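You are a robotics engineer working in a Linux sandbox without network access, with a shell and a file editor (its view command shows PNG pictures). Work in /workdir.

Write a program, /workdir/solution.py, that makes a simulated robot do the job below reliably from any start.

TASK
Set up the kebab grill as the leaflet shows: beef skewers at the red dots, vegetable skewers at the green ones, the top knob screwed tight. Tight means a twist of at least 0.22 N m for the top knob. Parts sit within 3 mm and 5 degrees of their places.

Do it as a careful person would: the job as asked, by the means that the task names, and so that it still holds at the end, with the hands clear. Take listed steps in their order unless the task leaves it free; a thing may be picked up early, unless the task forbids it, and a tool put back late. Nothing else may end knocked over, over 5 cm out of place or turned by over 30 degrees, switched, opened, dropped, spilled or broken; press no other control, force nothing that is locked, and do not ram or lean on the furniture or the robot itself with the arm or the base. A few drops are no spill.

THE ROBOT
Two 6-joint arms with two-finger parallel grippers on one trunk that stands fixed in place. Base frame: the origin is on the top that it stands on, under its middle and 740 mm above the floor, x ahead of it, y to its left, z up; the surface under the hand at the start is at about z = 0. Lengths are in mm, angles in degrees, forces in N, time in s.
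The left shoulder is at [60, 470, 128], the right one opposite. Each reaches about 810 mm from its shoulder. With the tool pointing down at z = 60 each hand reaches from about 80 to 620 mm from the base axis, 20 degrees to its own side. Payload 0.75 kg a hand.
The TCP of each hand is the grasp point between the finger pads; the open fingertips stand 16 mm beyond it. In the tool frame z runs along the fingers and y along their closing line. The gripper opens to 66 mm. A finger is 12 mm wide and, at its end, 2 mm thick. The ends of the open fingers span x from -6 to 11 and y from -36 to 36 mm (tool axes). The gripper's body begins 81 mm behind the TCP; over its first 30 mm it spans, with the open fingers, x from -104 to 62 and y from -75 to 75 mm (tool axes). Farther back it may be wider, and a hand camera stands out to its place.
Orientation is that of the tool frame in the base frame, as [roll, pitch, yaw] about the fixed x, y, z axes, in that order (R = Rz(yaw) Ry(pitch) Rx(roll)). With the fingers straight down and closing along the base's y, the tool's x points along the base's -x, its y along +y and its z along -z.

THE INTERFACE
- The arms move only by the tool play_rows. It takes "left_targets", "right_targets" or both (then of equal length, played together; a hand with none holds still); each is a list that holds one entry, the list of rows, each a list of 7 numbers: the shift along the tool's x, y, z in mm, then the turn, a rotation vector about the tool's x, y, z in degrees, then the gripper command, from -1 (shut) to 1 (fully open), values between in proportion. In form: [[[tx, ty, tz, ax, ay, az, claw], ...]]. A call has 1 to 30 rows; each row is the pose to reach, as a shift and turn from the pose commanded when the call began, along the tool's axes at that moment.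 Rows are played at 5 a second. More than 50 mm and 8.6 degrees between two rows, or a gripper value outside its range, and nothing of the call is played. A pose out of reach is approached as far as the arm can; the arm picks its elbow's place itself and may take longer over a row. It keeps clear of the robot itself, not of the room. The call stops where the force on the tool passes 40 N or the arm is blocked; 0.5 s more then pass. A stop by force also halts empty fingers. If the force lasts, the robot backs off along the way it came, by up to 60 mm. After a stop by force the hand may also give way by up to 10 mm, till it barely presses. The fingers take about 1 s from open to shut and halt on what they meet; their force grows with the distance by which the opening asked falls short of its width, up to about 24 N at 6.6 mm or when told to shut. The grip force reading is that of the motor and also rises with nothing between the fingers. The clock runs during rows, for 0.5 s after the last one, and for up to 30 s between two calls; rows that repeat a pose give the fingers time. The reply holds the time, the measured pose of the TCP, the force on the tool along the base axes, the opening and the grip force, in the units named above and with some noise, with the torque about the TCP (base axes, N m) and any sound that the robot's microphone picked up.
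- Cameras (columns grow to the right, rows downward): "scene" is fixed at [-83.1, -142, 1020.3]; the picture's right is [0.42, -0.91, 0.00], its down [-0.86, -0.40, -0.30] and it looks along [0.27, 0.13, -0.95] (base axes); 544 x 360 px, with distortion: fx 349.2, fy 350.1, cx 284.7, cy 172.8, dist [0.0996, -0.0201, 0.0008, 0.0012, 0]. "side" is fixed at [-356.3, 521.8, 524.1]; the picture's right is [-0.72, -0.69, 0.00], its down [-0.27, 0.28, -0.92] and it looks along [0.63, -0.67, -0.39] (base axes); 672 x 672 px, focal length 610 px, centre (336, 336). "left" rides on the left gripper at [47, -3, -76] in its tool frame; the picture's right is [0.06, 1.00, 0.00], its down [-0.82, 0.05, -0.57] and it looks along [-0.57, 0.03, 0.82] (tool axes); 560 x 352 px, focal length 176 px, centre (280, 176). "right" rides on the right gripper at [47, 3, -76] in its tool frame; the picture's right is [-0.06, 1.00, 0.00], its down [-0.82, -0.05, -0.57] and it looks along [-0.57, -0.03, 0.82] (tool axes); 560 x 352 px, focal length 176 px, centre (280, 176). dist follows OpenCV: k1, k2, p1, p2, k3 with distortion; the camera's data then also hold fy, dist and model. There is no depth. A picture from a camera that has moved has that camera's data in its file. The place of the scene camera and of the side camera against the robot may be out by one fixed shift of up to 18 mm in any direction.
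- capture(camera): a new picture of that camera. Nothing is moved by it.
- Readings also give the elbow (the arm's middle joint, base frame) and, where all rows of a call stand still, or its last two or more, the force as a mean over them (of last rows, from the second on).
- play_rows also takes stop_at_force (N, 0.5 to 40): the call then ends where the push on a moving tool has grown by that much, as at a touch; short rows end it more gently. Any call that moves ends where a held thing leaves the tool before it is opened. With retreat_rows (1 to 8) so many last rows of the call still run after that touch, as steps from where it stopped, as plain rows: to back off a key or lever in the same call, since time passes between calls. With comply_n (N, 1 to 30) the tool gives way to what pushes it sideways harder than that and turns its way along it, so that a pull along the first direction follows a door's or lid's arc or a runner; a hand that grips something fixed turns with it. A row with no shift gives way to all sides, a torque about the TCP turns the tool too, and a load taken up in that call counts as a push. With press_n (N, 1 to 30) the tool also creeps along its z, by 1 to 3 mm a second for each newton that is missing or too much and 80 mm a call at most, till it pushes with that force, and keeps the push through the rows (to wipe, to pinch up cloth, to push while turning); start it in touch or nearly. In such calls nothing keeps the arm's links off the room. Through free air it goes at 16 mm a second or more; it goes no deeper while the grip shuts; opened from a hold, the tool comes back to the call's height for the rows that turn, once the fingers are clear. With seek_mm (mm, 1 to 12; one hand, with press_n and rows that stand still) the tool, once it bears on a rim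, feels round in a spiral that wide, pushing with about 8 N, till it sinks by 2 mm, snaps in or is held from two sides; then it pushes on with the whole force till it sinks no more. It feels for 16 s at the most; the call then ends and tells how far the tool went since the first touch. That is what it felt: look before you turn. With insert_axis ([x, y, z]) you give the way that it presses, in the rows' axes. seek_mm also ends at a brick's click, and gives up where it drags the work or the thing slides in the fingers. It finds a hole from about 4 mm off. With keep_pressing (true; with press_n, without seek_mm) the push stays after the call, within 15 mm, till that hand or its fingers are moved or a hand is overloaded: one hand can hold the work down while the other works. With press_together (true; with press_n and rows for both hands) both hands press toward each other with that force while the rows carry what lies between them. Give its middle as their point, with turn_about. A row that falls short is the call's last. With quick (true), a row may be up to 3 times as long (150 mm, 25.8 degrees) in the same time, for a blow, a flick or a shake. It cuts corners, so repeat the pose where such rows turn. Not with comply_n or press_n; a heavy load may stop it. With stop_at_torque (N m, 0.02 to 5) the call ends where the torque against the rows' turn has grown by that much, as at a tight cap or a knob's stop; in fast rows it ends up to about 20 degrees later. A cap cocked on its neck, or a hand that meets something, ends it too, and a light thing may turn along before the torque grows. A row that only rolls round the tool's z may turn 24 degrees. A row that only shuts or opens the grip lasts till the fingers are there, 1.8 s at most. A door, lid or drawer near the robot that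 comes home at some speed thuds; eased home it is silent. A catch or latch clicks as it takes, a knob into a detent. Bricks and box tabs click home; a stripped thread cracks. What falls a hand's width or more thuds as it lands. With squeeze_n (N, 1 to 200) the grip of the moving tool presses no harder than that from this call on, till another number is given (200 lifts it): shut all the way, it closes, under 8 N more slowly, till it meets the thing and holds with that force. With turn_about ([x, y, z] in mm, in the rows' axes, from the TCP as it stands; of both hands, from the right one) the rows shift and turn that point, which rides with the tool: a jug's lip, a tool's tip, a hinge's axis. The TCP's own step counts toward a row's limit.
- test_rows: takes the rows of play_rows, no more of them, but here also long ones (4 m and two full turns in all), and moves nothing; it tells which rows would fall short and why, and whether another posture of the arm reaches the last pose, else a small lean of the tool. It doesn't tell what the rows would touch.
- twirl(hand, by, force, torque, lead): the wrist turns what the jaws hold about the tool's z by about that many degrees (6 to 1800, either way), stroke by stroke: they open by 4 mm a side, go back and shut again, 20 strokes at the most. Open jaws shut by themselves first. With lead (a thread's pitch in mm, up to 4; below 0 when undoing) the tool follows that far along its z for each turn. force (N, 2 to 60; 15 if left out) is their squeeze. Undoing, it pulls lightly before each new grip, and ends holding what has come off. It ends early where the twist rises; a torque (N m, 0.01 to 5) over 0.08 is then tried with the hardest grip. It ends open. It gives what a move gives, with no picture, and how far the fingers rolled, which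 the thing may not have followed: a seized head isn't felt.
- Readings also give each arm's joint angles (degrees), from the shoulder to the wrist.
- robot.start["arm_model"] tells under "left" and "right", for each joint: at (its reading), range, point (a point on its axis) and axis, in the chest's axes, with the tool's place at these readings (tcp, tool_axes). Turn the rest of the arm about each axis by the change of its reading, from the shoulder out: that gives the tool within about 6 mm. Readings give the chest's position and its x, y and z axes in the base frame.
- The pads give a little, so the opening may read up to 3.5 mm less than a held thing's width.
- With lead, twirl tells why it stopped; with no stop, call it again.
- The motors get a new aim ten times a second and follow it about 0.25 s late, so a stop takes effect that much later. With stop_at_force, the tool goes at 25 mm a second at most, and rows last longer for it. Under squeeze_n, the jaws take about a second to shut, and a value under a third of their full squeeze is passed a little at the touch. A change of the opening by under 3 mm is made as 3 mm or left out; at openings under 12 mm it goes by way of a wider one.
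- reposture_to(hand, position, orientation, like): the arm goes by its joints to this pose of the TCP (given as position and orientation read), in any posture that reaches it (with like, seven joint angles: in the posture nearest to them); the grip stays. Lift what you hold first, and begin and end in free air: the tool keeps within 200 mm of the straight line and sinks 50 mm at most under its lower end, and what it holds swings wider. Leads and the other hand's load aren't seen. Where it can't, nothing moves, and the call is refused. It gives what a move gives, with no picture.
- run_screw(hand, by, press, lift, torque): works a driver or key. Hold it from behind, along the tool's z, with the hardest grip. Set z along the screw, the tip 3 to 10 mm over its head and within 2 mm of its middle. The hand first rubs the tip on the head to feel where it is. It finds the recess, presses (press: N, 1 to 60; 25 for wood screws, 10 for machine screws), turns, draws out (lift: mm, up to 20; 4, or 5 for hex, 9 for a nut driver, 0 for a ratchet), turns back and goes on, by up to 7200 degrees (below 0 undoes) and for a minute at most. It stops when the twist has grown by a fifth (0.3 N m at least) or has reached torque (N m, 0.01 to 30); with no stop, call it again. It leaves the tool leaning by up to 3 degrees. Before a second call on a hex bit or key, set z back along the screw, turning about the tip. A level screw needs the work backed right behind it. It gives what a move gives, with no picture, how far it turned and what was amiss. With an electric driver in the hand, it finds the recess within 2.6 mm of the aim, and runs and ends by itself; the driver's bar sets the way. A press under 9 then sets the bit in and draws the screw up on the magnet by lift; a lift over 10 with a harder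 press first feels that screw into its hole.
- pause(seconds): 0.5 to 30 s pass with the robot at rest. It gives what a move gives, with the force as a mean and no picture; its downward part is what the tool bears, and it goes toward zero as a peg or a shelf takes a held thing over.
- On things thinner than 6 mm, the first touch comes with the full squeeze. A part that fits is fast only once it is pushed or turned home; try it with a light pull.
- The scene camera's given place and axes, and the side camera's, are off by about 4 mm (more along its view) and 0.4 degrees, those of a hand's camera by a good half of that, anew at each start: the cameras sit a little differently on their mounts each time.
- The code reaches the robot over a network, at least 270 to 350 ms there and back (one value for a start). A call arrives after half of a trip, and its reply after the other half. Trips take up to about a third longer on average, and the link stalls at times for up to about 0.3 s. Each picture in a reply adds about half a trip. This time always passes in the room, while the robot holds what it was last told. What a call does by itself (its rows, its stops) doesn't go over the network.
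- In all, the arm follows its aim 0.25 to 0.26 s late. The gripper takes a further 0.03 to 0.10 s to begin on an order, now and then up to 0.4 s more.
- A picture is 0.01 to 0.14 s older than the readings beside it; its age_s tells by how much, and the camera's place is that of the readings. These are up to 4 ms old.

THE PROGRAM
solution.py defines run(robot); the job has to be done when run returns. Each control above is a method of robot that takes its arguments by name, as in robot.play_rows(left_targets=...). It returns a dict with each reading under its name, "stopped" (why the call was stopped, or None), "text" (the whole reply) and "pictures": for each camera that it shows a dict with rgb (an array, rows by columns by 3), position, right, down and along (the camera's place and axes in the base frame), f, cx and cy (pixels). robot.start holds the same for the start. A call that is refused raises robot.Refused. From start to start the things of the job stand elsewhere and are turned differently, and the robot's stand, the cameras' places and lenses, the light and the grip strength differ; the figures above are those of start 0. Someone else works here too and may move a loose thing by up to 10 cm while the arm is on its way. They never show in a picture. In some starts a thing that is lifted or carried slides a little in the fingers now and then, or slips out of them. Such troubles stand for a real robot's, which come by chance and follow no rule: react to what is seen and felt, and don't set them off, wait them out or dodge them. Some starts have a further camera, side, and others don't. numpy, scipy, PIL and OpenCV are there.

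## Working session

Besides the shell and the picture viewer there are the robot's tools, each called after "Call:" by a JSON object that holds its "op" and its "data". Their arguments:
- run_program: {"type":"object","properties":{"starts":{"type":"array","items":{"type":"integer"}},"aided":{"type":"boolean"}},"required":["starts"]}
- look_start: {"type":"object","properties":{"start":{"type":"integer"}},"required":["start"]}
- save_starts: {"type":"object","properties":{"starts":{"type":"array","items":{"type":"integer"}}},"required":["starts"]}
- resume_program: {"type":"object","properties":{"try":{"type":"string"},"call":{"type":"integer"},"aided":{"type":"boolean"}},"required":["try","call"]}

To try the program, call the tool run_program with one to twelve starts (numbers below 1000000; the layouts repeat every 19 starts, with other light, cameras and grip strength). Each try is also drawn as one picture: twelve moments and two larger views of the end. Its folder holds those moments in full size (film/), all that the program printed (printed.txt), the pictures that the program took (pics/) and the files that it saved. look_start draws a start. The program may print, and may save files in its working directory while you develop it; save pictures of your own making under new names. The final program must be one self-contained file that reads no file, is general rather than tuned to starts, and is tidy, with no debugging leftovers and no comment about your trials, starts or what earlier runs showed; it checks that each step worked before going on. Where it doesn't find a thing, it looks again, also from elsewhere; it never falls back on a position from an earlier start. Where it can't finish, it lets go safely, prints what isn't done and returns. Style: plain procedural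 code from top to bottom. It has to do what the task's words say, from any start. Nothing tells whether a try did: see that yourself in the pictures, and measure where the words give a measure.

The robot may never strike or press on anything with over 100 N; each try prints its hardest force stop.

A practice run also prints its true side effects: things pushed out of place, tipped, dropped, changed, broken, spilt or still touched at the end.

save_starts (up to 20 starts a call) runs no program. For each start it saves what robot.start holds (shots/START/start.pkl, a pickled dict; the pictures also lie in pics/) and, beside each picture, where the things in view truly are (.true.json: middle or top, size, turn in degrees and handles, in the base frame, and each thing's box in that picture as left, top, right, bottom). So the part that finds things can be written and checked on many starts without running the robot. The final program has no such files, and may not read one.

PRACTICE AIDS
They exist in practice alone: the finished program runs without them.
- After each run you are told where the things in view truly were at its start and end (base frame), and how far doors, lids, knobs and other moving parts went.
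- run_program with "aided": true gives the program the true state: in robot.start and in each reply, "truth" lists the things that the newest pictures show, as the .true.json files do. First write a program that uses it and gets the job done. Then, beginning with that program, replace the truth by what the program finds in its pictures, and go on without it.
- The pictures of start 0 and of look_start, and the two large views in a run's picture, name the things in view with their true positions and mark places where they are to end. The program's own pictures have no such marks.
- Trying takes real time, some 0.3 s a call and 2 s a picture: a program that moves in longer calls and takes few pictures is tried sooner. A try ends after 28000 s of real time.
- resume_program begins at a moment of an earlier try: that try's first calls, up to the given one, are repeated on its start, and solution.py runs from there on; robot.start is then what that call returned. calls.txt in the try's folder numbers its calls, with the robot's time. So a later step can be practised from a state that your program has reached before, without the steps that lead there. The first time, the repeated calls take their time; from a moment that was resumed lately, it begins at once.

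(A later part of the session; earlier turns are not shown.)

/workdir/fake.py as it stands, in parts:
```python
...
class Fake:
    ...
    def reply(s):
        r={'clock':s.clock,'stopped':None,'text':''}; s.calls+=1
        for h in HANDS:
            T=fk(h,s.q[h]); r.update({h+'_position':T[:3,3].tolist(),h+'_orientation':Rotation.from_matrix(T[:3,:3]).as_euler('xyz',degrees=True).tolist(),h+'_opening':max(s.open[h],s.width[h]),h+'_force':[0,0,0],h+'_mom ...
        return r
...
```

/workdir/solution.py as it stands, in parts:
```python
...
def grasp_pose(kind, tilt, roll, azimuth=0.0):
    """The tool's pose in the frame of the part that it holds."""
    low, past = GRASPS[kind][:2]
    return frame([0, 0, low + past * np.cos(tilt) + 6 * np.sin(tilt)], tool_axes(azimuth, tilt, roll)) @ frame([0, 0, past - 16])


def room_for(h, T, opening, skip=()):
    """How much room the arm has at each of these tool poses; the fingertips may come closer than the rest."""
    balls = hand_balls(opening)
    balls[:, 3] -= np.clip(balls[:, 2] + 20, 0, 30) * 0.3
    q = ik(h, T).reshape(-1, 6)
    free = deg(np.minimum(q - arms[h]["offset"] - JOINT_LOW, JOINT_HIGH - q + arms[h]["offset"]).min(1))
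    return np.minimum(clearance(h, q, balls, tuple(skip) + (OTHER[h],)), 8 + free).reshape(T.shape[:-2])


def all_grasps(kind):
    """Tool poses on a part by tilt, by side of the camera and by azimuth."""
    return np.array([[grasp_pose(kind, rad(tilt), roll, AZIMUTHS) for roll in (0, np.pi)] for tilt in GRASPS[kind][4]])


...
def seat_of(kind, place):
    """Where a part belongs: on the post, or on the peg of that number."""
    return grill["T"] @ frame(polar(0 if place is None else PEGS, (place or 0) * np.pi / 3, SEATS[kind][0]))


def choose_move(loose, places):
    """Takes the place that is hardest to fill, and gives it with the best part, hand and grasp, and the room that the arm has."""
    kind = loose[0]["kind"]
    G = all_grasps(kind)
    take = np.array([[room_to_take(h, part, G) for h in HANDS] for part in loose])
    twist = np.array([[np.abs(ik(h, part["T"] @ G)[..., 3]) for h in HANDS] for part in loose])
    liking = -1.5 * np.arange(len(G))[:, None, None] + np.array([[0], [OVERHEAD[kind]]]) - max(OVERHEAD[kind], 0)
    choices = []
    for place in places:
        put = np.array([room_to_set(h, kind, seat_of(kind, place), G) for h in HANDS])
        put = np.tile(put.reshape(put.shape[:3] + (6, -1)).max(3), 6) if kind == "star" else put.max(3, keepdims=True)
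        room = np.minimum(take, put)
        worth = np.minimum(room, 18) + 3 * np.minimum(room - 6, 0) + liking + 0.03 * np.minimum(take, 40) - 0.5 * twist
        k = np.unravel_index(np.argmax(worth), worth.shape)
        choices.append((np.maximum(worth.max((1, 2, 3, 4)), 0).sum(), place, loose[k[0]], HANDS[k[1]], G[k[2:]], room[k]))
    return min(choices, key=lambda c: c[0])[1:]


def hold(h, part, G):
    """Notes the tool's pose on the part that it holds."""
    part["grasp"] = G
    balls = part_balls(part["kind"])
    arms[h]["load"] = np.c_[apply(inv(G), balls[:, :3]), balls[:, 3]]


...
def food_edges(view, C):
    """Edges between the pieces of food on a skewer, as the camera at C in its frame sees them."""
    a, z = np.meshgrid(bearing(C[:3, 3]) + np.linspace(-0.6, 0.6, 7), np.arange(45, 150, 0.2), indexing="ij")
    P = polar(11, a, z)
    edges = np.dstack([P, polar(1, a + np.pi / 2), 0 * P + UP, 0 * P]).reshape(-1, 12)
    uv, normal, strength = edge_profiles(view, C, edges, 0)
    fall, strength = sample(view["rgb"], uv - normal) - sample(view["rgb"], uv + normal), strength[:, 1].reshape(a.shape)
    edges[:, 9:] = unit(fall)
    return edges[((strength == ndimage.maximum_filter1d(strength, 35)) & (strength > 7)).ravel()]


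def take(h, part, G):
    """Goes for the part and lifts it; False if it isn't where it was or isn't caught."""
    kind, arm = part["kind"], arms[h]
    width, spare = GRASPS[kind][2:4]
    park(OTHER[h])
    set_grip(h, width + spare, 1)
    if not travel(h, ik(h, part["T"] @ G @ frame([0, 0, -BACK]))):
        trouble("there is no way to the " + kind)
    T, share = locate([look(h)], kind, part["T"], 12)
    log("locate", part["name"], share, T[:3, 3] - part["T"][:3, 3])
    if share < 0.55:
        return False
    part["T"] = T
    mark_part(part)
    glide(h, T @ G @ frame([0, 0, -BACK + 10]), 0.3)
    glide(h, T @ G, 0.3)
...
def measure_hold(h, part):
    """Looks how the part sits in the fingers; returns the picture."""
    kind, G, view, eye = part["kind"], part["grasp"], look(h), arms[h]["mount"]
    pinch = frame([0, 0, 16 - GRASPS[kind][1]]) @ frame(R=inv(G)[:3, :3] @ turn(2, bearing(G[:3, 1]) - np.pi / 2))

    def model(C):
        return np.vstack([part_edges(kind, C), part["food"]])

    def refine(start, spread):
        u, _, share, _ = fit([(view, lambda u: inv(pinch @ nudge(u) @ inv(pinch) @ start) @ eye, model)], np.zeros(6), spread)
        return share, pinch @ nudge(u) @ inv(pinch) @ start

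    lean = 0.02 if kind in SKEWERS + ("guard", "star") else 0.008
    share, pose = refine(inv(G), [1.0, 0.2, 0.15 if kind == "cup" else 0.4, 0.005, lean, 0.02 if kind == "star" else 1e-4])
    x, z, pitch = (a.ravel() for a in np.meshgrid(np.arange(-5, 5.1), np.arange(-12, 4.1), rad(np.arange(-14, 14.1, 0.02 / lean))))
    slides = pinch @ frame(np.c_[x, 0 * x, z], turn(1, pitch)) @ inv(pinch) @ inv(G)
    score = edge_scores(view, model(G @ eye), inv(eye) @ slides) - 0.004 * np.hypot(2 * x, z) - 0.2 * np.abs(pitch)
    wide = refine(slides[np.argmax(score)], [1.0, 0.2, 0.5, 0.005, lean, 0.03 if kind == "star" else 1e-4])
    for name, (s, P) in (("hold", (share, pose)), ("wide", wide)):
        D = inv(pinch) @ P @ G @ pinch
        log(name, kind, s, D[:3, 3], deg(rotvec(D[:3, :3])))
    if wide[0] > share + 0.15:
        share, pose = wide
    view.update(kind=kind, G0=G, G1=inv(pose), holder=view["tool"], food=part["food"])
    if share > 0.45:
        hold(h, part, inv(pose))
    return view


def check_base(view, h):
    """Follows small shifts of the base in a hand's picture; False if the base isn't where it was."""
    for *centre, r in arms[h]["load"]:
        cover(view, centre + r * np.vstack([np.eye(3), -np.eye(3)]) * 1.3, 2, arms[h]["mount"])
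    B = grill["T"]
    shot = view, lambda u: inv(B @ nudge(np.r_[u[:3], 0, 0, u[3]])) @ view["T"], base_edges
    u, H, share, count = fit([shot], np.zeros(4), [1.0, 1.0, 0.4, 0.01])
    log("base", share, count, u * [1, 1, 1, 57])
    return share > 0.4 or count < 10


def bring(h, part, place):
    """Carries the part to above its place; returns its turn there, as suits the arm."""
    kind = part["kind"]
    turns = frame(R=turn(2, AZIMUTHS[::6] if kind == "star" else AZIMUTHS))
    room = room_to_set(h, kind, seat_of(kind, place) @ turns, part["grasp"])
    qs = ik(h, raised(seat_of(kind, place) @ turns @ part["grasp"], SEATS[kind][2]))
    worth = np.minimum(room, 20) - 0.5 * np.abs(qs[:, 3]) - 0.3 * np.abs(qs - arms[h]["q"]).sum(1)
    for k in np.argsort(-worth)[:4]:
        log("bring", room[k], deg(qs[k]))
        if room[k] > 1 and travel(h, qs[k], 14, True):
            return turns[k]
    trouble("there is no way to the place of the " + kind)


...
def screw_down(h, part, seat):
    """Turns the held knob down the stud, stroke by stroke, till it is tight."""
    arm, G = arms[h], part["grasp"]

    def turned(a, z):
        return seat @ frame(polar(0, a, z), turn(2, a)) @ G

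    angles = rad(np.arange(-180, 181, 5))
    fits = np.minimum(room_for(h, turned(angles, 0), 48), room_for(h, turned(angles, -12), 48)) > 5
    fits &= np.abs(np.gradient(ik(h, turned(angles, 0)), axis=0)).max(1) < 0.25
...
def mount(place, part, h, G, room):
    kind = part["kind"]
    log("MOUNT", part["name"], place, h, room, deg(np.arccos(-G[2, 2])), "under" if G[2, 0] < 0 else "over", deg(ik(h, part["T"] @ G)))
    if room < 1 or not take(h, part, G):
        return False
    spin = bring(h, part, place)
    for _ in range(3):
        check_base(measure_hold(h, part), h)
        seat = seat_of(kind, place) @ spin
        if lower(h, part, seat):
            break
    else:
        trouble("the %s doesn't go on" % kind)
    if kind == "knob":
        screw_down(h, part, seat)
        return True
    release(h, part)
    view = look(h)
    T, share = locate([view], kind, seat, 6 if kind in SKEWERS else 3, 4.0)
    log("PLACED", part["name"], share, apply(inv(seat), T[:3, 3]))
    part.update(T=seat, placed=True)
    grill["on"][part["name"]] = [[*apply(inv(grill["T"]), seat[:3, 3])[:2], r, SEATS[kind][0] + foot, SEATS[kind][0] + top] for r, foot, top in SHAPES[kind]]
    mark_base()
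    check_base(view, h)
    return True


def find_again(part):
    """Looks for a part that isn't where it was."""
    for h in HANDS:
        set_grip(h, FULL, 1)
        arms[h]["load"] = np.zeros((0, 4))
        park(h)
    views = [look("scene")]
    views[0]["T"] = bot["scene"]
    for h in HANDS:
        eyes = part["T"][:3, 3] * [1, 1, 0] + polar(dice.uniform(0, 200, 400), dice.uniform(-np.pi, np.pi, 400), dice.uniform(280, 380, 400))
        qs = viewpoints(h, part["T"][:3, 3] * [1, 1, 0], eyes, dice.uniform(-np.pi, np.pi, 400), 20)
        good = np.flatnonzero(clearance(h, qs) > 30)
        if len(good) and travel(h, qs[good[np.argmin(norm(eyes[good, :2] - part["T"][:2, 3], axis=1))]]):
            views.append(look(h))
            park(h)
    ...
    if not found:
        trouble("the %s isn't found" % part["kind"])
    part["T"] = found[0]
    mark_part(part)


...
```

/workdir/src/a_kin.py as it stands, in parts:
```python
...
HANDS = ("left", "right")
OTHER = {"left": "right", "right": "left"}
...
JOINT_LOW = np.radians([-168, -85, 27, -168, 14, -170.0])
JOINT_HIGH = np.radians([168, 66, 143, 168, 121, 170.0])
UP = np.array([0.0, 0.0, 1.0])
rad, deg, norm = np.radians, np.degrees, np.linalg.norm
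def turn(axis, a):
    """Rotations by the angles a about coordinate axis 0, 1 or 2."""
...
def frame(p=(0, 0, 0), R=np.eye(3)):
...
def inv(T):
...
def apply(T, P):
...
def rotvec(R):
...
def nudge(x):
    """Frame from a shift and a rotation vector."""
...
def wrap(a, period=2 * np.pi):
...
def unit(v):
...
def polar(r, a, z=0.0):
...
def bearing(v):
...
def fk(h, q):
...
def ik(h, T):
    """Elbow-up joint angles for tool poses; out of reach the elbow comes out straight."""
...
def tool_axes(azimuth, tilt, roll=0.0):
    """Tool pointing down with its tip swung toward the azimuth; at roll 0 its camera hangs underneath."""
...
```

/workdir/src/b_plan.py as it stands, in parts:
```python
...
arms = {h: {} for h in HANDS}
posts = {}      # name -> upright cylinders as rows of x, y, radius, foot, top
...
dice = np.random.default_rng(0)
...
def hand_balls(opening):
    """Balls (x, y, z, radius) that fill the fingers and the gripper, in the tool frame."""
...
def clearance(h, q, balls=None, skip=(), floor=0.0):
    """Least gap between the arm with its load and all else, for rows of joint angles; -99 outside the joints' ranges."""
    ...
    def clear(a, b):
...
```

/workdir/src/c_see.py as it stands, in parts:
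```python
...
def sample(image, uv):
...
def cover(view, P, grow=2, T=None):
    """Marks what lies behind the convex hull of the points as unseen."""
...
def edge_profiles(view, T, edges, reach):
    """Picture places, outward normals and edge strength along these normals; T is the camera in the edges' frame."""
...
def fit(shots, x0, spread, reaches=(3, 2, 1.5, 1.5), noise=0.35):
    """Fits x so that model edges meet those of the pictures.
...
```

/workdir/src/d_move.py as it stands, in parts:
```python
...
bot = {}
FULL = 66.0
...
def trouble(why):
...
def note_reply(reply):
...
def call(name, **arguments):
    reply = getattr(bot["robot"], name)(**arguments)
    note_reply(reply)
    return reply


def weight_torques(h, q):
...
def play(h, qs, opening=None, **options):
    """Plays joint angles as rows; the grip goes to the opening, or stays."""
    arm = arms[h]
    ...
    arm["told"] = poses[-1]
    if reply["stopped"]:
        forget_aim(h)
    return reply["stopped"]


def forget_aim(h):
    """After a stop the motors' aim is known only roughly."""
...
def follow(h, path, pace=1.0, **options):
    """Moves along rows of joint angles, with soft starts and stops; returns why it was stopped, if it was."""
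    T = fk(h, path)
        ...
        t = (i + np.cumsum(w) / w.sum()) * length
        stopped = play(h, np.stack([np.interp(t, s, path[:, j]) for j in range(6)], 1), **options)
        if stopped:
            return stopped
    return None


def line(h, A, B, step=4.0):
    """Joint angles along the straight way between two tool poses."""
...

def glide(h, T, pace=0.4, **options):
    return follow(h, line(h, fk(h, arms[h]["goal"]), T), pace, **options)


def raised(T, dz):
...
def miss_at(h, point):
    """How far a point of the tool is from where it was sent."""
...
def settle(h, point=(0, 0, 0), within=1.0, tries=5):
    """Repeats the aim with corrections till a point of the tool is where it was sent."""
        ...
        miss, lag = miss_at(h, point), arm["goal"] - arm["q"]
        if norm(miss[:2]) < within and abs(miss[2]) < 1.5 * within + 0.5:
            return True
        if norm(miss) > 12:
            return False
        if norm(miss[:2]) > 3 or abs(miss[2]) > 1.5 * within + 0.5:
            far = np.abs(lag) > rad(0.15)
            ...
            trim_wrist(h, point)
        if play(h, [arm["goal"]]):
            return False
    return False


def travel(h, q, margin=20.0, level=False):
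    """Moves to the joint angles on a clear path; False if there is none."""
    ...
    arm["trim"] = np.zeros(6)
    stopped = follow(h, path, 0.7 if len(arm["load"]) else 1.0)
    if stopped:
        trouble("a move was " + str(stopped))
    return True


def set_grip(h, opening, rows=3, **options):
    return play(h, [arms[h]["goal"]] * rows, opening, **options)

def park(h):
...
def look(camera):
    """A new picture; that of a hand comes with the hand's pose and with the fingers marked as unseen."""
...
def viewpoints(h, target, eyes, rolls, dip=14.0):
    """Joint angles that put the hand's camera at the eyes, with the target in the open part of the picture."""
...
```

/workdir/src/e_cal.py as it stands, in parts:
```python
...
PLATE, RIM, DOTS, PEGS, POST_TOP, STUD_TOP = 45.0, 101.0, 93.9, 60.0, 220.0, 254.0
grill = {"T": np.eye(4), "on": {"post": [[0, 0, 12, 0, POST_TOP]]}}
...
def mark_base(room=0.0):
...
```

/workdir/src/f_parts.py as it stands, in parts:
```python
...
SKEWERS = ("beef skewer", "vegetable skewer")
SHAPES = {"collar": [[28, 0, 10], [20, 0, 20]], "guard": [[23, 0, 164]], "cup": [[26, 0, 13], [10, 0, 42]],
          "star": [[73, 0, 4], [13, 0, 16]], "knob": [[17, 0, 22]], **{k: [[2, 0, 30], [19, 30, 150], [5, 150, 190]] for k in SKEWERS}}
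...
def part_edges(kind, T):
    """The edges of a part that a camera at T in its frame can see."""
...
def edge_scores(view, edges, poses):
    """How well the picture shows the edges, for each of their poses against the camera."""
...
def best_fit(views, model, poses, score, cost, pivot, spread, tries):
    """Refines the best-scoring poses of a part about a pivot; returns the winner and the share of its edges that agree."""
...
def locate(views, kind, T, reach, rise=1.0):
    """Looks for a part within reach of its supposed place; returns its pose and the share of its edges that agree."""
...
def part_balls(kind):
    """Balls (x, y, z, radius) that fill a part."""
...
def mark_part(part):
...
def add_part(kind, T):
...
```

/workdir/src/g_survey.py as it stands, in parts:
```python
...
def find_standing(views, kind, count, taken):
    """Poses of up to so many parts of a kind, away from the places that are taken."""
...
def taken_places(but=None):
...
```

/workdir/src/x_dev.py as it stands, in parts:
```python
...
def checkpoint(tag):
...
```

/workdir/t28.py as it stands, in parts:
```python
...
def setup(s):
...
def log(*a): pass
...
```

View /workdir/view/a.png

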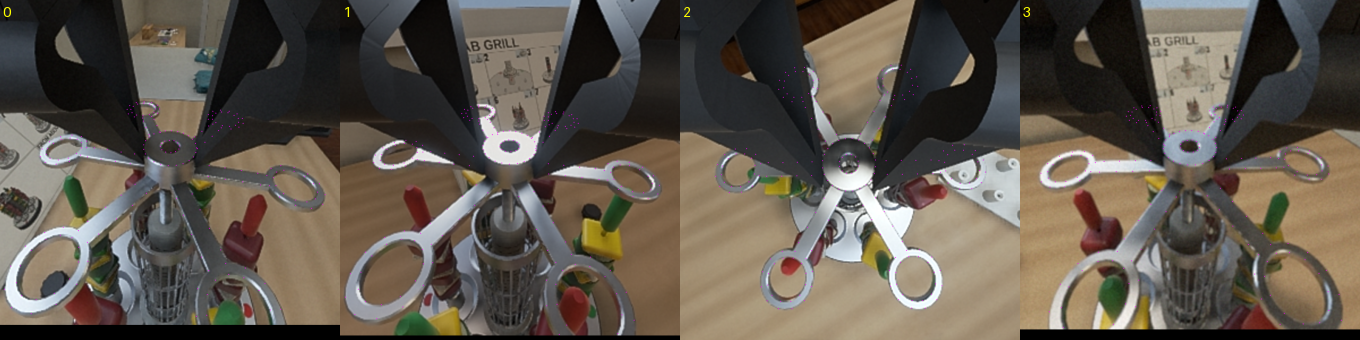

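```bash
cd /workdir && python - <<'E'
p='src/d_move.py'; s=open(p).read()
s=s.replace('''    reply = getattr(bot["robot"], name)(**arguments)
    note_reply(reply)''','''    try:
        reply = getattr(bot["robot"], name)(**arguments)
    except bot["robot"].Refused as why:
        trouble("a call was refused: %s" % why)
    note_reply(reply)''')
s=s.replace('''    """Plays joint angles as rows; the grip goes to the opening, or stays."""''','''    """Plays joint angles as rows; the grip goes to the opening, or stays. True if a stop that was asked for ended it."""''')
s=s.replace('''        forget_aim(h)
    return reply["stopped"]
''','''        forget_aim(h)
        if not options or "left the tool" in reply["stopped"]:
            trouble("a move was " + reply["stopped"])
    return bool(reply["stopped"])
''')
s=s.replace('''    """Moves along rows of joint angles, with soft starts and stops; returns why it was stopped, if it was."""''','''    """Moves along rows of joint angles, with soft starts and stops."""''')
s=s.replace('''        stopped = play(h, np.stack([np.interp(t, s, path[:, j]) for j in range(6)], 1), **options)
        if stopped:
            return stopped
    return None''','''        if play(h, np.stack([np.interp(t, s, path[:, j]) for j in range(6)], 1), **options):
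            return True
    return False''')
s=s.replace('''def glide(h, T, pace=0.4, **options):
    return follow(h, line(h, fk(h, arms[h]["goal"]), T), pace, **options)''','''def glide(h, T, pace=0.4):
    follow(h, line(h, fk(h, arms[h]["goal"]), T), pace)''')
s=s.replace('''        if norm(miss[:2]) < within and abs(miss[2]) < 1.5 * within + 0.5:
            return True
        if norm(miss) > 12:
            return False
''','''        if norm(miss) > 12 or norm(miss[:2]) < within and abs(miss[2]) < 1.5 * within + 0.5:
            break
''')
s=s.replace('''        if play(h, [arm["goal"]]):
            return False
    return False
''','''        play(h, [arm["goal"]])
''')
s=s.replace('''    stopped = follow(h, path, 0.7 if len(arm["load"]) else 1.0)
    if stopped:
        trouble("a move was " + str(stopped))
    return True


def set_grip(h, opening, rows=3, **options):
    return play(h, [arms[h]["goal"]] * rows, opening, **options)''','''    follow(h, path, 0.7 if len(arm["load"]) else 1.0)
    return True


def set_grip(h, opening, rows=1):
    play(h, [arms[h]["goal"]] * rows, opening)''')
open(p,'w').write(s)
E
cat > src/h_work.py <<'E'
# ---------------------------------------------------------------- taking and setting parts

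# height of the fingers' lowest corner on the part, how far they reach past its axis, its width, room to open, tilts by preference
GRASPS = {"collar": (1.5, 5, 56, 10, (53, 46, 57)), "guard": (141, 12, 45, 21, (50, 60, 40, 70)),
          "cup": (19, 11, 20, 24, (25, 33, 15, 42, 50)), "star": (5.5, 6, 25, 22, (20, 30, 10, 40, 50)),
          "knob": (3, 8, 33, 22, (20, 10, 28, 36)), **{k: (156, 12, 9.6, 26, (25, 35, 15, 45, 55)) for k in SKEWERS}}
# height of the part's foot on the grill, how far above that it meets its guide, and how far above it comes in
SEATS = {"collar": (45, 175, 222), "guard": (56, 10, 214), "cup": (45, 12, 28), "star": (220, 34, 48), "knob": (247, 8, 24),
         **{k: (60, 27, 42) for k in SKEWERS}}
AZIMUTHS = rad(np.arange(0, 360, 10))
# how much better it is to have the camera above the fingers than under them
OVERHEAD = {"collar": 0, "guard": 8, "cup": 3, "star": 0, "knob": 4, **{k: -12 for k in SKEWERS}}
BACK, LIFT, PITCH = 45.0, 45.0, 1.25
# the skewers are all left leaning the same way round the post, and the star is turned to meet them
LEAN, STAR_TURN = rad(2.0), rad(5.0)


def grasp_pose(kind, tilt, roll, azimuth=0.0):
    """The tool's pose in the frame of the part that it holds."""
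    low, past = GRASPS[kind][:2]
    return frame([0, 0, low + past * np.cos(tilt) + 6 * np.sin(tilt)], tool_axes(azimuth, tilt, roll)) @ frame([0, 0, past - 16])


def room_for(h, T, opening, skip=()):
    """How much room the arm has at each of these tool poses; the fingertips may come closer than the rest."""
    balls = hand_balls(opening)
    balls[:, 3] -= np.clip(balls[:, 2] + 20, 0, 30) * 0.3
    q = ik(h, T).reshape(-1, 6)
    free = deg(np.minimum(q - arms[h]["offset"] - JOINT_LOW, JOINT_HIGH - q + arms[h]["offset"]).min(1))
    return np.minimum(clearance(h, q, balls, tuple(skip) + (OTHER[h],)), 8 + free).reshape(T.shape[:-2])


def all_grasps(kind):
    """Tool poses on a part by tilt, by side of the camera and by azimuth."""
    return np.array([[grasp_pose(kind, rad(tilt), roll, AZIMUTHS) for roll in (0, np.pi)] for tilt in GRASPS[kind][4]])


def room_to_take(h, part, G):
    width, spare = GRASPS[part["kind"]][2:4]
    T = part["T"] @ G
    return room_for(h, np.stack([T, T @ frame([0, 0, -BACK]), raised(T, LIFT)]), width + spare, [part["name"]]).min(0)


def room_to_set(h, kind, T, top):
    poses = [T @ frame([0, 0, -BACK])] + [raised(T, z) for z in np.linspace(0, top, 2 + top // 70)]
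    return room_for(h, np.stack(poses), GRASPS[kind][2] + 0.75 * GRASPS[kind][3]).min(0)


def seat_of(kind, place):
    """Where a part belongs: on the post, or on the peg of that number."""
    return grill["T"] @ frame(polar(0 if place is None else PEGS, (place or 0) * np.pi / 3, SEATS[kind][0]))


def choose_move(loose, places):
    """Takes the place that is hardest to fill, and gives it with the best part, hand and grasp, and the room that the arm has."""
    kind = loose[0]["kind"]
    G = all_grasps(kind)
    take = np.array([[room_to_take(h, part, G) for h in HANDS] for part in loose])[..., None]
    q = np.array([[ik(h, part["T"] @ G) for h in HANDS] for part in loose])[..., None, :]
    liking = np.array([0, OVERHEAD[kind]])[:, None, None] - max(OVERHEAD[kind], 0) - 1.5 * np.arange(len(G))[:, None, None, None]
    liking = liking + 0.03 * np.minimum(take, 40) - 0.5 * np.abs(q[..., 3])
    choices = []
    for place in places:
        T = seat_of(kind, place) @ G
        room = np.minimum(take, np.array([room_to_set(h, kind, T, SEATS[kind][2]) for h in HANDS])[..., None, :])
        if kind == "star":
            off = AZIMUTHS[:, None] - AZIMUTHS + bearing(loose[0]["T"][:3, 0]) * 0
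            room = np.where(np.abs(wrap(off, np.pi / 3)) < 0.01, room, -99)
        swirl = np.abs(q[..., 5] - np.array([ik(h, T)[..., None, :, 5] for h in HANDS]))
        worth = np.minimum(room, 18) + 3 * np.minimum(room - 6, 0) + liking - 3 * np.maximum(swirl - 2, 0)
        k = np.unravel_index(np.argmax(worth), worth.shape)
        choices.append((np.maximum(worth.max((1, 2, 3, 4, 5)), 0).sum(), place, loose[k[0]], HANDS[k[1]], G[k[2:5]], room[k]))
    return min(choices, key=lambda c: c[0])[1:]


def hold(h, part, G):
    """Notes the tool's pose on the part that it holds."""
    part["grasp"] = G
    balls = part_balls(part["kind"])
    arms[h]["load"] = np.c_[apply(inv(G), balls[:, :3]), balls[:, 3]]


def holding(h, part):
    return abs(arms[h]["opening"] + 1.5 - GRASPS[part["kind"]][2]) < 4.5


def food_edges(view, C):
    """Edges between the pieces of food on a skewer, as the camera at C in its frame sees them."""
    a, z = np.meshgrid(bearing(C[:3, 3]) + np.linspace(-0.7, 0.7, 9), np.arange(45, 150, 0.2), indexing="ij")
    P = polar(11, a, z)
    edges = np.dstack([P, polar(1, a + np.pi / 2), 0 * P + UP, 0 * P]).reshape(-1, 12)
    uv, normal, strength = edge_profiles(view, C, edges, 0)
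    fall, strength = sample(view["rgb"], uv - normal) - sample(view["rgb"], uv + normal), strength[:, 1].reshape(a.shape)
    edges[:, 9:] = unit(fall)
    return edges[((strength == ndimage.maximum_filter1d(strength, 35)) & (strength > 7)).ravel()]


def take(h, part, G):
    """Goes for the part, with a look from above and one from near, and lifts it."""
    kind, arm, views = part["kind"], arms[h], []
    width, spare = GRASPS[kind][2:4]
    park(OTHER[h])
    set_grip(h, width + spare)
    for lifts in ((80, 55, 30), (0,)):
        qs = ik(h, np.array([raised(part["T"] @ G @ frame([0, 0, -BACK]), z) for z in lifts]))
        if not any(travel(h, q) for q in qs[clearance(h, qs) > (12 if lifts[0] else 0)][:1]):
            if lifts[0]:
                continue
            trouble("there is no way to the " + kind)
        views.append(look(h))
        T, share = locate(views[-1:], kind, part["T"], 14 if len(views) == 1 else 5)
        log("locate", part["name"], share, T[:3, 3] - part["T"][:3, 3])
        if share < 0.55:
            trouble("the %s isn't where it was" % kind)
        part["T"] = locate(views, kind, T, 3)[0] if len(views) > 1 else T
        mark_part(part)
    log("both", part["T"][:3, 3] - T[:3, 3])
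    T = part["T"]
    glide(h, T @ G @ frame([0, 0, -BACK + 10]), 0.3)
    glide(h, T @ G, 0.3)
    settle(h, (0, 0, 8), 1.2, 3)
    miss = miss_at(h, (0, 0, 8))
    if norm(miss) > 6:
        trouble("the fingers don't get round the " + kind)
    set_grip(h, 0)
    log("shut", miss, arm["opening"], bot["reply"][h + "_grasp_force"])
    if not holding(h, part):
        trouble("the %s isn't caught" % kind)
    view = look(h) if kind in SKEWERS else None
    G = inv(T) @ (view["tool"] if view else arm["T"])
    aside = apply(inv(G), [0, 0, GRASPS[kind][0] + 8])[1] * G[:3, 1]
    G = (nudge(np.r_[0, 0, 0, np.cross(UP, aside) / GRASPS[kind][0]]) if view else frame(aside)) @ G
    part["food"] = food_edges(view, G @ arm["mount"]) if view else np.zeros((0, 12))
    del posts[part["name"]]
    hold(h, part, G)
    glide(h, raised(fk(h, arm["goal"]), LIFT), 0.25)


def measure_hold(h, part):
    """Looks how the part sits in the fingers; returns the picture."""
    if not holding(h, part):
        trouble("the %s has left the fingers" % part["kind"])
    kind, G, view = part["kind"], part["grasp"], look(h)
    pinch = frame(apply(G, [0, 0, 16 - GRASPS[kind][1]]) * UP, turn(2, bearing(G[:3, 1]) - np.pi / 2))

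    def model(C):
        return np.vstack([part_edges(kind, C), part["food"]])

    step, tip = (1.5, 3.0) if kind == "star" else (1.0, 1.0) if kind in SKEWERS + ("guard",) else (0.75, 2.5)
    x, z, pitch, yaw = (a.ravel() for a in np.meshgrid(np.arange(-4.5 // step, 5 // step + 1) * step, np.arange(-12, 4.1, 1.5),
                                                       rad(np.arange(-15, 15.1, tip)), rad(np.arange(-16, 17, 2) if kind == "star" else 0)))
    poses = view["tool"] @ inv(G) @ pinch @ frame(np.c_[x, 0 * x, z], turn(1, pitch) @ turn(2, yaw)) @ inv(pinch)
    score = edge_scores(view, model(G @ arms[h]["mount"]), inv(view["T"]) @ poses)
    spread = [1.0, 0.3, 1.0] + ([0.03] * 3 if kind == "star" else [0.008, 0.008 if kind == "knob" else 0.02, 1e-4])
    T, share = best_fit([view], model, poses, score, 0.004 * np.hypot(x, z) + (0.6 if kind == "knob" else 0.25) * np.abs(pitch), pinch, spread, 7)
    log("hold", kind, share, *(lambda D: (D[:3, 3], deg(rotvec(D[:3, :3]))))(inv(pinch) @ G @ inv(view["tool"]) @ T @ pinch))
    view.update(kind=kind, G0=G, G1=inv(T) @ view["tool"], holder=view["tool"], food=part["food"], share=share)
    if share > 0.45:
        hold(h, part, inv(T) @ view["tool"])
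    return view


def check_base(view, h):
    """Follows small shifts of the base in a hand's picture; False if the base isn't where it was."""
    for *centre, r in arms[h]["load"]:
        cover(view, centre + r * np.vstack([np.eye(3), -np.eye(3)]) * 1.3, 2, arms[h]["mount"])
    B = grill["T"]
    shot = view, lambda u: inv(B @ nudge(np.r_[u[:3], 0, 0, u[3]])) @ view["T"], base_edges
    u, _, share, count = fit([shot], np.zeros(4), [0.8, 0.8, 0.4, 0.005])
    log("base", share, count, u * [1, 1, 1, 57])
    if share > 0.6 and count > 14:
        grill["T"] = B @ nudge([u[0], u[1], 0, 0, 0, u[3]])
        mark_base()
    return share > 0.4 or count < 25


def bring(h, part, seats, top):
    """Carries the part to above that one of the seats which suits the arm best, and gives its number."""
    room = room_to_set(h, part["kind"], seats @ part["grasp"], top)
    qs = ik(h, raised(seats @ part["grasp"], top))
    worth = np.minimum(room, 20) - 0.5 * np.abs(qs[:, 3]) - 0.3 * np.abs(qs - arms[h]["q"]).sum(1)
    best = [k for k in np.argsort(-worth)[:3] if room[k] > 1]
    for level in (True, False):
        for k in best:
            log("bring", level, room[k], deg(qs[k]))
            if travel(h, qs[k], 14, level):
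                return k
    trouble("there is no way to the place of the " + part["kind"])


def foot_height(h, part, seat):
    return apply(inv(seat) @ arms[h]["T"], inv(part["grasp"])[:3, 3])[2]


def sink(h, part, seat, z, pace=0.15):
    """Sends the part's foot to that height over the seat; gives the height that it gets to."""
    glide(h, raised(seat @ part["grasp"], z), pace)
    log("  at", float(z), apply(inv(seat) @ arms[h]["T"], inv(part["grasp"])[:3, 3]), bot["reply"][h + "_force"])
    return foot_height(h, part, seat)


def wiggle(h, part, seat, z):
    """Circles and twists the part, ever wider, where it bears at that height; True as soon as it sinks."""
    a = np.arange(19) * np.pi / 6
    for size in (1.5, 3.0, 4.5, 6.0):
        ways = frame(polar(size * np.minimum(1, np.minimum(a, a[::-1])), 1.3 * a, z - 8), turn(2, rad(1.5 * size) * np.sin(a)))
        play(h, ik(h, seat @ ways @ inv(seat) @ seat @ part["grasp"]))
        log("  wiggle", size, foot_height(h, part, seat), bot["reply"][h + "_force"])
        if foot_height(h, part, seat) < z - 3:
            return True
    return False


def lower(h, part, seat, entry, top):
    """Lowers the part onto its guide and down till it bears; False, with the part raised again, if it doesn't go home."""
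    kind, foot = part["kind"], inv(part["grasp"])[:3, 3]
    if top > entry + 25:
        sink(h, part, seat, top, 0.2)
        settle(h, foot, 1.5, 2)
    levels = [*np.linspace(top, entry + 6, 2 + (top - entry) // 24)[1:], *np.linspace(entry - 11, -7, 1 + int(np.ceil(max(entry - 4, 0) / 22)))]
    for level in levels:
        z = sink(h, part, seat if kind != "star" or level < 10 else seat @ frame(R=turn(2, STAR_TURN)), level)
        if level == entry + 6:
            settle(h, foot, 0.7, 4)
        elif z > max(level + 7, 5):
            if kind in SKEWERS or not wiggle(h, part, seat if kind != "star" or level < 10 else seat @ frame(R=turn(2, STAR_TURN)), z):
                break
            z = sink(h, part, seat if kind != "star" or level < 10 else seat @ frame(R=turn(2, STAR_TURN)), level)
    else:
        if z < -3.5:
            z = sink(h, part, seat, -13)
        if -6 < z < 5:
            sink(h, part, seat, z - 0.5)
            return True
    sink(h, part, seat, top, 0.3)
    return False


def release(h, part):
    width, spare = GRASPS[part["kind"]][2:4]
    set_grip(h, width + 0.75 * spare, 2)
    arms[h]["load"] = np.zeros((0, 4))
    glide(h, fk(h, arms[h]["goal"]) @ frame([0, 0, -BACK]), 0.3)


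def screw_down(h, part, seat):
    """Turns the held knob down the stud, stroke by stroke, till it is tight."""
    arm, G = arms[h], part["grasp"]

    def turned(a, z):
        return seat @ frame(polar(0, a, z), turn(2, a)) @ G

    angles = rad(np.arange(-180, 181, 5))
    fits = np.minimum(room_for(h, turned(angles, 0), 48), room_for(h, turned(angles, -12), 48)) > 5
    fits &= np.abs(np.gradient(ik(h, turned(angles, 0)), axis=0)).max(1) < 0.25
    fits[36] = True
    labels = ndimage.label(fits)[0]
    low, high = angles[labels == labels[36]][[0, -1]]
    a, z = 0.0, foot_height(h, part, seat) - 1.5
    log("range", deg(low), deg(high), z)
    for stroke in range(int(14 * 2 * np.pi / (high - low))):
        drop = PITCH * (a - low) / (2 * np.pi)
        stopped = follow(h, ik(h, turned(np.linspace(a, low, 60), np.linspace(z, z - drop, 60))), 1.0, stop_at_torque=0.2)
        z = max(z - drop, -12)
        log("stroke", stroke, stopped, z, apply(inv(seat), apply(arm["T"], inv(G)[:3, 3])), bot["reply"][h + "_force"], 100 * np.array(bot["reply"][h + "_moment"]), arm["opening"])
        if stopped:
            return True
        set_grip(h, 46)
        follow(h, ik(h, turned(np.linspace(low, high, 60), z)), 1.15)
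        a = high
        set_grip(h, 0)
    return False


def mount(place, part, h, G, room):
    kind = part["kind"]
    _, entry, top = SEATS[kind]
    log("MOUNT", part["name"], place, h, room, deg(np.arccos(-G[2, 2])), "under" if G[2, 0] < 0 else "over", deg(ik(h, part["T"] @ G)))
    if room < 1:
        trouble("there is no room to take the " + kind)
    take(h, part, G)
    turns = frame(R=turn(2, AZIMUTHS[::6] if kind == "star" else AZIMUTHS))
    spin = turns[bring(h, part, seat_of(kind, place) @ turns, top)]
    for attempt in range(8 if kind in SKEWERS else 3):
        check_base(measure_hold(h, part), h)
        seat = seat_of(kind, place) @ spin
        aside = polar(5.5, bearing(seat[:3, :3] @ part["grasp"][:3, 2]) + np.pi * attempt + attempt // 2 * np.pi / 3) * (kind in SKEWERS and attempt > 1)
        if lower(h, part, frame(aside) @ seat, entry, top):
            break
    else:
        trouble("the %s doesn't go on" % kind)
    if kind == "knob":
        screw_down(h, part, seat)
        part.update(T=seat, placed=True, place=place)
        return
    if kind in SKEWERS:
        pivot = raised(seat, 13)[:3, 3]
        outward = unit((pivot - grill["T"][:3, 3]) * [1, 1, 0])
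        glide(h, nudge(np.r_[pivot, -LEAN * outward]) @ frame(-pivot) @ raised(seat, foot_height(h, part, seat)) @ part["grasp"], 0.1)
    release(h, part)
    view = look(h)
    T, share = locate([view], kind, seat, 9, 0.7)
    log("PLACED", part["name"], share, apply(frame(R=turn(2, -(place or 0) * np.pi / 3)) @ inv(seat_of(kind, place)), T[:3, 3]))
    part.update(T=seat, placed=True, place=place)
    grill["on"][part["name"]] = [[*apply(inv(grill["T"]), seat[:3, 3])[:2], r, SEATS[kind][0] + foot, SEATS[kind][0] + top] for r, foot, top in SHAPES[kind]]
    mark_base()
    check_base(view, h)


def let_go(h, part):
    """Opens the hand and backs it away."""
    if len(arms[h]["load"]) and holding(h, part):
        trouble("still held")
    log("LET GO", arms[h]["T"][:3, 3], look(h)["n"])
    arms[h]["load"] = np.zeros((0, 4))
    set_grip(h, GRASPS[part["kind"]][2] + GRASPS[part["kind"]][3])
    glide(h, fk(h, arms[h]["goal"]) @ frame([0, 0, -BACK]), 0.3)
    set_grip(h, FULL)


def find_again(part):
    """Looks for a part that isn't where it was."""
    for h in HANDS:
        park(h)
    views = [look("scene")]
    views[0]["T"] = bot["scene"]
    for h in HANDS:
        eyes = part["T"][:3, 3] * [1, 1, 0] + polar(dice.uniform(0, 200, 400), dice.uniform(-np.pi, np.pi, 400), dice.uniform(280, 380, 400))
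        qs = viewpoints(h, part["T"][:3, 3] * [1, 1, 0], eyes, dice.uniform(-np.pi, np.pi, 400), 20)
        good = np.flatnonzero(clearance(h, qs) > 30)
        if len(good) and travel(h, qs[good[np.argmin(norm(eyes[good, :2] - part["T"][:2, 3], axis=1))]]):
            views.append(look(h))
            park(h)
    found = find_standing(views, part["kind"], 1, taken_places(part)) if part["kind"] not in SKEWERS else []
    log("AGAIN", part["name"], [T[:3, 3] - part["T"][:3, 3] for T in found])
    if not found:
        trouble("the %s isn't found" % part["kind"])
    part["T"] = found[0]
    mark_part(part)


STEPS = (("collar", [None]), ("guard", [None]), ("cup", range(6)), (SKEWERS[0], (1, 3, 5)), (SKEWERS[1], (0, 2, 4)), ("star", [None]), ("knob", [None]))


def assemble():
    for kind, places in STEPS:
        for attempt in range(len(places) + 4):
            free = [k for k in places if k not in [p["place"] for p in parts if p["kind"] == kind and p["placed"]]]
            if not free:
                break
            place, part, h, G, room = choose_move([p for p in parts if p["kind"] == kind and not p["placed"]], free)
            try:
                mount(place, part, h, G, room)
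            except RuntimeError as why:
                log("TROUBLE", why)
                checkpoint("trouble")
                let_go(h, part)
                find_again(part)
            checkpoint(part["name"])
        else:
            trouble("the %s fails again and again" % kind)

E
python - <<'E'
p='/workdir/src/h_work.py'; s=open(p).read()
s=s.replace('''            off = AZIMUTHS[:, None] - AZIMUTHS + bearing(loose[0]["T"][:3, 0]) * 0
            room = np.where(np.abs(wrap(off, np.pi / 3)) < 0.01, room, -99)''','''            room = np.where(np.abs(wrap(AZIMUTHS[:, None] - AZIMUTHS, np.pi / 3)) < 0.01, room, -99)''')
s=s.replace("seat @ ways @ inv(seat) @ seat @ part","seat @ ways @ part")
s=s.replace('''        z = sink(h, part, seat if kind != "star" or level < 10 else seat @ frame(R=turn(2, STAR_TURN)), level)
        if level ==''','''        aim = seat @ frame(R=turn(2, STAR_TURN * (kind == "star" and level > 15)))
        z = sink(h, part, aim, level)
        if level ==''')
s=s.replace('seat if kind != "star" or level < 10 else seat @ frame(R=turn(2, STAR_TURN))','aim')
open(p,'w').write(s)
E
cat fake.py; cat t28.py
```

```text
# offline robot: perfect joints, checks the row limits; pictures are blank
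import json
def truth(s):
    th={}
    for f in glob.glob('/workdir/shots/%d/pics/*.true.json'%(s%19)):
        for t in json.load(open(f))['things']: th[(t['name'],tuple(t['centre']))]=t
    return list(th.values())
class Fake:
    class Refused(Exception): pass
    def __init__(s,n,scene=None):
        s.start=pickle.load(open('/workdir/shots/%d/start.pkl'%n,'rb')); s.start['truth']=truth(n); s.scene=scene
        s.cmd={h:read_pose(s.start,h) for h in HANDS}; s.mount={h:inv(s.cmd[h])@make_view(s.start['pictures'][h])['T'] for h in HANDS}
        s.open={h:66. for h in HANDS}; s.clock=0; s.calls=0; s.pics=0; s.width={h:0 for h in HANDS}; s.way={h:np.zeros(6) for h in HANDS}
        s.q={h:ik(h,s.cmd[h]) for h in HANDS}
    def step(s,h,T):
        qc=ik(h,T); assert norm(fk(h,qc)[:3,3]-T[:3,3])<0.1,'out of reach'
        assert np.abs(qc-s.q[h]).max()<0.5,'jump'
        g=weight_torques(h,qc); c=qc+GIVE*g; b=STICK+[0,rad(.065)*abs(g[1]),0,0,0,0]; s.q[h]=np.clip(s.q[h],c-b,c+b)
    def reply(s):
        r={'clock':s.clock,'stopped':None,'text':''}; s.calls+=1
        for h in HANDS:
            T=fk(h,s.q[h]); r.update({h+'_position':T[:3,3].tolist(),h+'_orientation':Rotation.from_matrix(T[:3,:3]).as_euler('xyz',degrees=True).tolist(),h+'_opening':max(s.open[h],s.width[h]),h+'_force':[0,0,0],h+'_moment':[0,0,0],h+'_grasp_force':0})
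        return r
    def play_rows(s,left_targets=None,right_targets=None,**k):
        for h,t in (('left',left_targets),('right',right_targets)):
            if t is None: continue
            rows=np.array(t[0]); assert 1<=len(rows)<=30,len(rows); prev=s.cmd[h]
            for r in rows:
                T=s.cmd[h]@frame(r[:3],Rotation.from_rotvec(rad(r[3:6])).as_matrix()); D=inv(prev)@T; w=deg(rotvec(D[:3,:3]))
                assert norm(D[:3,3])<=50 and norm(w)<=8.6 and -1<=r[6]<=1,('row too long',norm(D[:3,3]),w)
                prev=T; s.step(h,T)
            s.cmd[h]=prev; s.open[h]=(rows[-1,6]+1)*33; s.clock+=.2*len(rows)+.9
        return s.reply()
    def reposture_to(s,hand,position,orientation):
        s.cmd[hand]=frame(position,Rotation.from_euler('xyz',orientation,degrees=True).as_matrix()); s.step(hand,s.cmd[hand]); s.clock+=1.7
        return s.reply()
    def pause(s,seconds): s.clock+=seconds; return s.reply()
    def capture(s,camera):
        p=dict(s.start['pictures'][camera]); s.pics+=1
        if camera in HANDS:
            T=fk(camera,s.q[camera])@s.mount[camera]; p.update(position=T[:3,3],right=T[:3,0],down=T[:3,1],along=T[:3,2])
        elif s.scene is not None: p=s.scene
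        return {'pictures':{camera:p}}
# planning over all layouts with the true places
exec(open('lib.py').read()); exec(open('fake.py').read())
K={'heater collar':'collar','heater guard':'guard','drip cup':'cup','top star':'star','beef skewer':'beef skewer','vegetable skewer':'vegetable skewer'}
def setup(s):
    posts.clear(); slabs.clear(); parts.clear(); grill['on']={"post": [[0, 0, 12, 0, POST_TOP]]}
    R=Fake(s); wake(R); stand_clear(); del slabs['tall'],slabs['unknown']
    slabs['leaflet']=frame([490,-180,0],turn(1,rad(28)))@frame([100,0,160]),np.array([100,230,170])
    seen=[]
    for t in truth(s):
        c=np.array(t['centre'][:2]+[0.])
        if any(n==t['name'] and norm(c-p)<10 for n,p in seen): continue
        seen.append((t['name'],c))
        if 'base' in t['name']: grill['T']=frame(c,turn(2,dice.uniform(0,2)))
        elif t['name'] in K: add_part(K[t['name']],frame(c+UP*(12 if 'skewer' in t['name'] else 0)))
    add_part('knob',frame([430,-110,0])); mark_base()
    posts['rack']=np.array([[*p['T'][:2,3],11,0,38] for p in parts if p['kind'] in SKEWERS])
    return R
def log(*a): pass
if __name__=='__main__':
  for s in map(int,sys.argv[1:]):
    setup(s); out=[]; t0=time.time()
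    for kind,ks in (('collar',[None]),('guard',[None]),('cup',range(6)),(SKEWERS[0],(1,3,5)),(SKEWERS[1],(0,2,4)),('star',[None]),('knob',[None])):
        seats=[seat_of(kind,k) for k in ks]
        while seats:
            loose=[p for p in parts if p['kind']==kind and not p['placed']]
            if not loose: break
            seat,part,h,G,room=choose_move(loose,seats); seats=[x for x in seats if x is not seat]; part['placed']=True
            out.append('%s:%s%d%s/%d'%(kind[:2],h[0],round(deg(np.arccos(-G[2,2]))),'u' if G[2,0]<0 else 'o',room))
            grill["on"][part["name"]] = [[*apply(inv(grill["T"]), seat[:3, 3])[:2], r, SEATS[kind][0] + foot, SEATS[kind][0] + top] for r, foot, top in SHAPES[kind]]; mark_base()
    print(s,' '.join(out),'%.0fs'%(time.time()-t0),flush=True)
```

```bash
cd /workdir && cat > dry.py <<'E'
exec(open('t28.py').read().split("if __name__")[0])
OUT=[]
def log(*a):
    if a[0]=='MOUNT': OUT.append('%s:%s%d%s/%d'%(a[1][:2],a[3][0],round(a[5]),a[6][0],a[4]))
    if a[0]=='bring' and not a[1]: OUT.append('FREE')
    if a[0]=='TROUBLE': OUT.append('TROUBLE %s'%a[1]); raise Exception(a[1])
    if a[0]=='range': OUT.append('range %d'%(a[2]-a[1]))
def checkpoint(t): pass
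locate=lambda v,k,T,*a:(T,1.0)
measure_hold=lambda h,p:None
check_base=lambda v,h:True
holding=lambda h,p:True
food_edges=lambda v,C:np.zeros((0,12))
_fh=foot_height
foot_height=lambda h,p,s:max(_fh(h,p,s),0)
if __name__=='__main__':
  for s in map(int,sys.argv[1:]):
    R=setup(s); OUT.clear(); t0=time.time()
    if not any(p['kind']=='star' for p in parts): add_part('star',frame([560,170,0]))
    try: assemble()
    except Exception as e:
        import traceback; OUT.append(traceback.format_exc()[-300:])
    print(s,' '.join(OUT),'sim %.0f cpu %.0fs'%(R.clock,time.time()-t0),flush=True)
E
(OMP_NUM_THREADS=1 python dry.py 0 1 2 3 4 5 6 7 8 9 > d1.txt 2>&1 &) ; OMP_NUM_THREADS=1 python dry.py 10 11 12 13 14 15 16 17 18 > d2.txt 2>&1; sleep 45; cat d1.txt d2.txt
```

```text
0 co:r53u/5 gu:l50o/20 cu:l25o/16 cu:r33o/14 cu:r25o/16 cu:r25o/16 cu:r25o/16 cu:r33o/20 be:l35u/18 be:l25u/20 be:l25u/21 ve:r45u/22 ve:l25u/18 ve:l25u/18 st:l20u/14 kn:r20o/12 range 55 sim 1396 cpu 35s
1 co:r46o/7 gu:l50o/22 166, in take
  File "<string>", line 580, in park
  File "<string>", line 571, in travel
  File "<string>", line 512, in follow
  File "<string>", line 475, in play
  File "<string>", line 445, in call
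  File "<string>", line 31, in play_rows
  File "<string>", line 17, in step
AssertionError: jump
 sim 76 cpu 3s
2 co:r46o/7 gu:l40o/15 cu:l50o/12 cu:r50o/12 cu:r33o/19 cu:r25o/16 cu:r33o/25 cu:r25o/16 be:l25u/20 be:l25u/21 be:l25u/23 ve:l25u/16 ve:l25u/18 ve:l25u/18 st:l20u/14 kn:r20o/11 range 30 sim 1789 cpu 55s
3 co:r46o/7 gu:r50o/19 cu:l25o/16 cu:l33o/16 cu:r33o/20 cu:r25o/16 cu:r25o/16 cu:r25o/16 be:l25u/20 be:l25u/22 be:l25u/19 ve:l35u/10 FREE ve:l25u/24 ve:l25u/18 st:l20o/12 kn:r20o/12 range 40 sim 1570 cpu 55s
4 co:r46o/7 gu:l50o/21 cu:l25o/10 cu:l33o/16 cu:r25o/16 cu:r25o/16 cu:r25o/16 cu:r33o/17 be:l25u/20 be:l25u/20 be:l25u/21 ve:l25u/16 ve:l25u/18 ve:l25u/18 st:l20u/14 kn:r28o/12 range 30 sim 1797 cpu 43s
5 co:r46o/7 gu:r50o/20 cu:l33o/19 cu:r33o/15 cu:r25o/16 cu:r25o/16 cu:r33o/20 cu:r25o/16 be:l35u/16 be:l25u/20 be:l25u/22 ve:l25u/16 ve:l25u/16 ve:l25u/18 st:l20o/12 kn:r20o/12 range 70 sim 1294 cpu 31s
6 co:r46o/7 gu:r50o/19 cu:l42u/16 cu:r33o/20 cu:r33o/20 cu:r25o/16 cu:r25o/16 FREE cu:r25o/16 be:l25u/22 be:l25u/23 be:l25u/20 ve:l25u/16 ve:l25u/21 ve:l25u/18 st:l20u/14 kn:r20o/12 range 65 sim 1322 cpu 43s
7 co:r46o/7 gu:l50o/18 cu:l25o/14 cu:l25o/16 cu:r25o/16 cu:r25o/16 cu:r25o/16 cu:r25o/16 be:l25u/22 be:l25u/22 be:l25u/22 ve:l25u/16 ve:l25u/18 ve:l25u/25 st:l20u/14 kn:r28o/12 range 40 sim 1575 cpu 45s
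8 co:r46o/5 gu:l50o/20 cu:l42o/14 cu:l25o/16 cu:r33o/20 cu:r25o/15 cu:r25o/16 cu:r25o/15 be:l25u/22 be:l25u/22 be:l25u/22 ve:l25u/16 ve:l25u/18 ve:l25u/21 st:l20u/14 kn:r28o/12 range 20 sim 2207 cpu 57s
9 co:r46o/7 gu:r50o/19 cu:l42o/10 FREE cu:r33o/15 cu:r33o/20 cu:r25o/16 cu:r25o/16 cu:r25o/16 be:l25u/22 be:l25u/23 be:l25u/22 ve:l25u/16 ve:l25u/17 ve:l25u/21 st:l20o/14 kn:r20o/12 range 40 sim 1583 cpu 53s
10 co:r46o/7 gu:l50o/20 cu:l33o/8 cu:l25o/16 cu:r42o/14 cu:r25o/16 cu:r33o/20 cu:r33o/22 be:l25u/20 be:l25u/20 be:l25u/21 ve:l25u/16 ve:l25u/18 ve:l25u/18 st:l20u/14 kn:r36o/12 range 35 sim 1643 cpu 41s
11 co:r46o/2 gu:r50o/19 cu:l25o/16 cu:l25o/16 cu:r33o/20 cu:r25o/16 cu:r25o/16 cu:r33o/19 be:l25u/21 be:l25u/19 be:l25u/23 ve:l25u/16 ve:l25u/16 ve:l25u/27 st:l20u/14 kn:r20o/12 range 50 sim 1448 cpu 46s
12 co:r46o/7 gu:l50o/21 cu:l25o/16 cu:l33o/22 cu:r25o/16 cu:r25o/16 cu:r25o/16 cu:r33o/20 be:l35u/16 be:l25u/23 be:l25u/20 ve:r55u/21 ve:l25u/16 ve:l25u/24 st:l20u/14 kn:r20o/12 range 60 sim 1358 cpu 46s
13 co:r46o/2 gu:l50o/18 cu:l25o/16 cu:r33o/9 cu:l33o/18 cu:r25o/16 cu:r25o/16 cu:r33o/20 be:l25u/20 be:l25u/28 be:l25u/20 ve:l25u/12 FREE ve:l25u/18 ve:l25u/23 st:l20u/14 kn:r28o/12 range 40 sim 1584 cpu 55s
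14 co:r46o/7 gu:r50o/18 cu:l25o/14 cu:l33o/22 cu:r33o/20 cu:r25o/16 cu:r33o/20 cu:r25o/16 be:l25u/20 be:l25u/21 be:l25u/23 ve:l25u/12 ve:l25u/18 ve:l25u/20 st:l20u/14 kn:r20o/12 range 40 sim 1558 cpu 33s
15 co:r46o/7 gu:l50o/20 cu:l33o/14 cu:r33o/10 FREE cu:r42o/14 cu:r25o/16 cu:r25o/16 cu:r25o/16 be:l25u/19 be:l25u/22 be:l25u/21 ve:l25u/16 ve:l25u/18 ve:l25u/24 st:l20u/14 kn:r28o/12 range 30 sim 1803 cpu 37s
16 co:r46o/7 gu:r50o/18 cu:l50o/6 cu:l33o/14 cu:r25o/16 cu:r25o/16 cu:r25o/16 cu:r42o/17 be:l25u/21 be:l25u/22 be:l25u/20 ve:r45u/21 ve:l25u/18 ve:l25u/18 st:l20u/14 kn:r20o/12 range 40 sim 1577 cpu 31s
17 co:r46o/6 gu:r50o/22 cu:l33o/15 cu:r33o/15 cu:r25o/16 cu:r33o/24 cu:r25o/16 cu:r25o/16 be:l35u/16 be:l25u/20 be:l25u/21 ve:r45u/22 ve:l25u/18 ve:l25u/24 st:l20u/14 kn:r20o/12 range 65 sim 1324 cpu 51s
18 co:r46o/7 gu:r50o/22 cu:l42u/18 cu:l42u/18 cu:r25o/14 cu:r33o/25 cu:r33o/20 cu:r25o/16 be:l25u/22 be:l25u/20 be:l25u/23 ve:l25u/16 ve:l25u/18 ve:l25u/18 st:l20u/14 kn:r20o/12 range 65 sim 1330 cpu 50s
```

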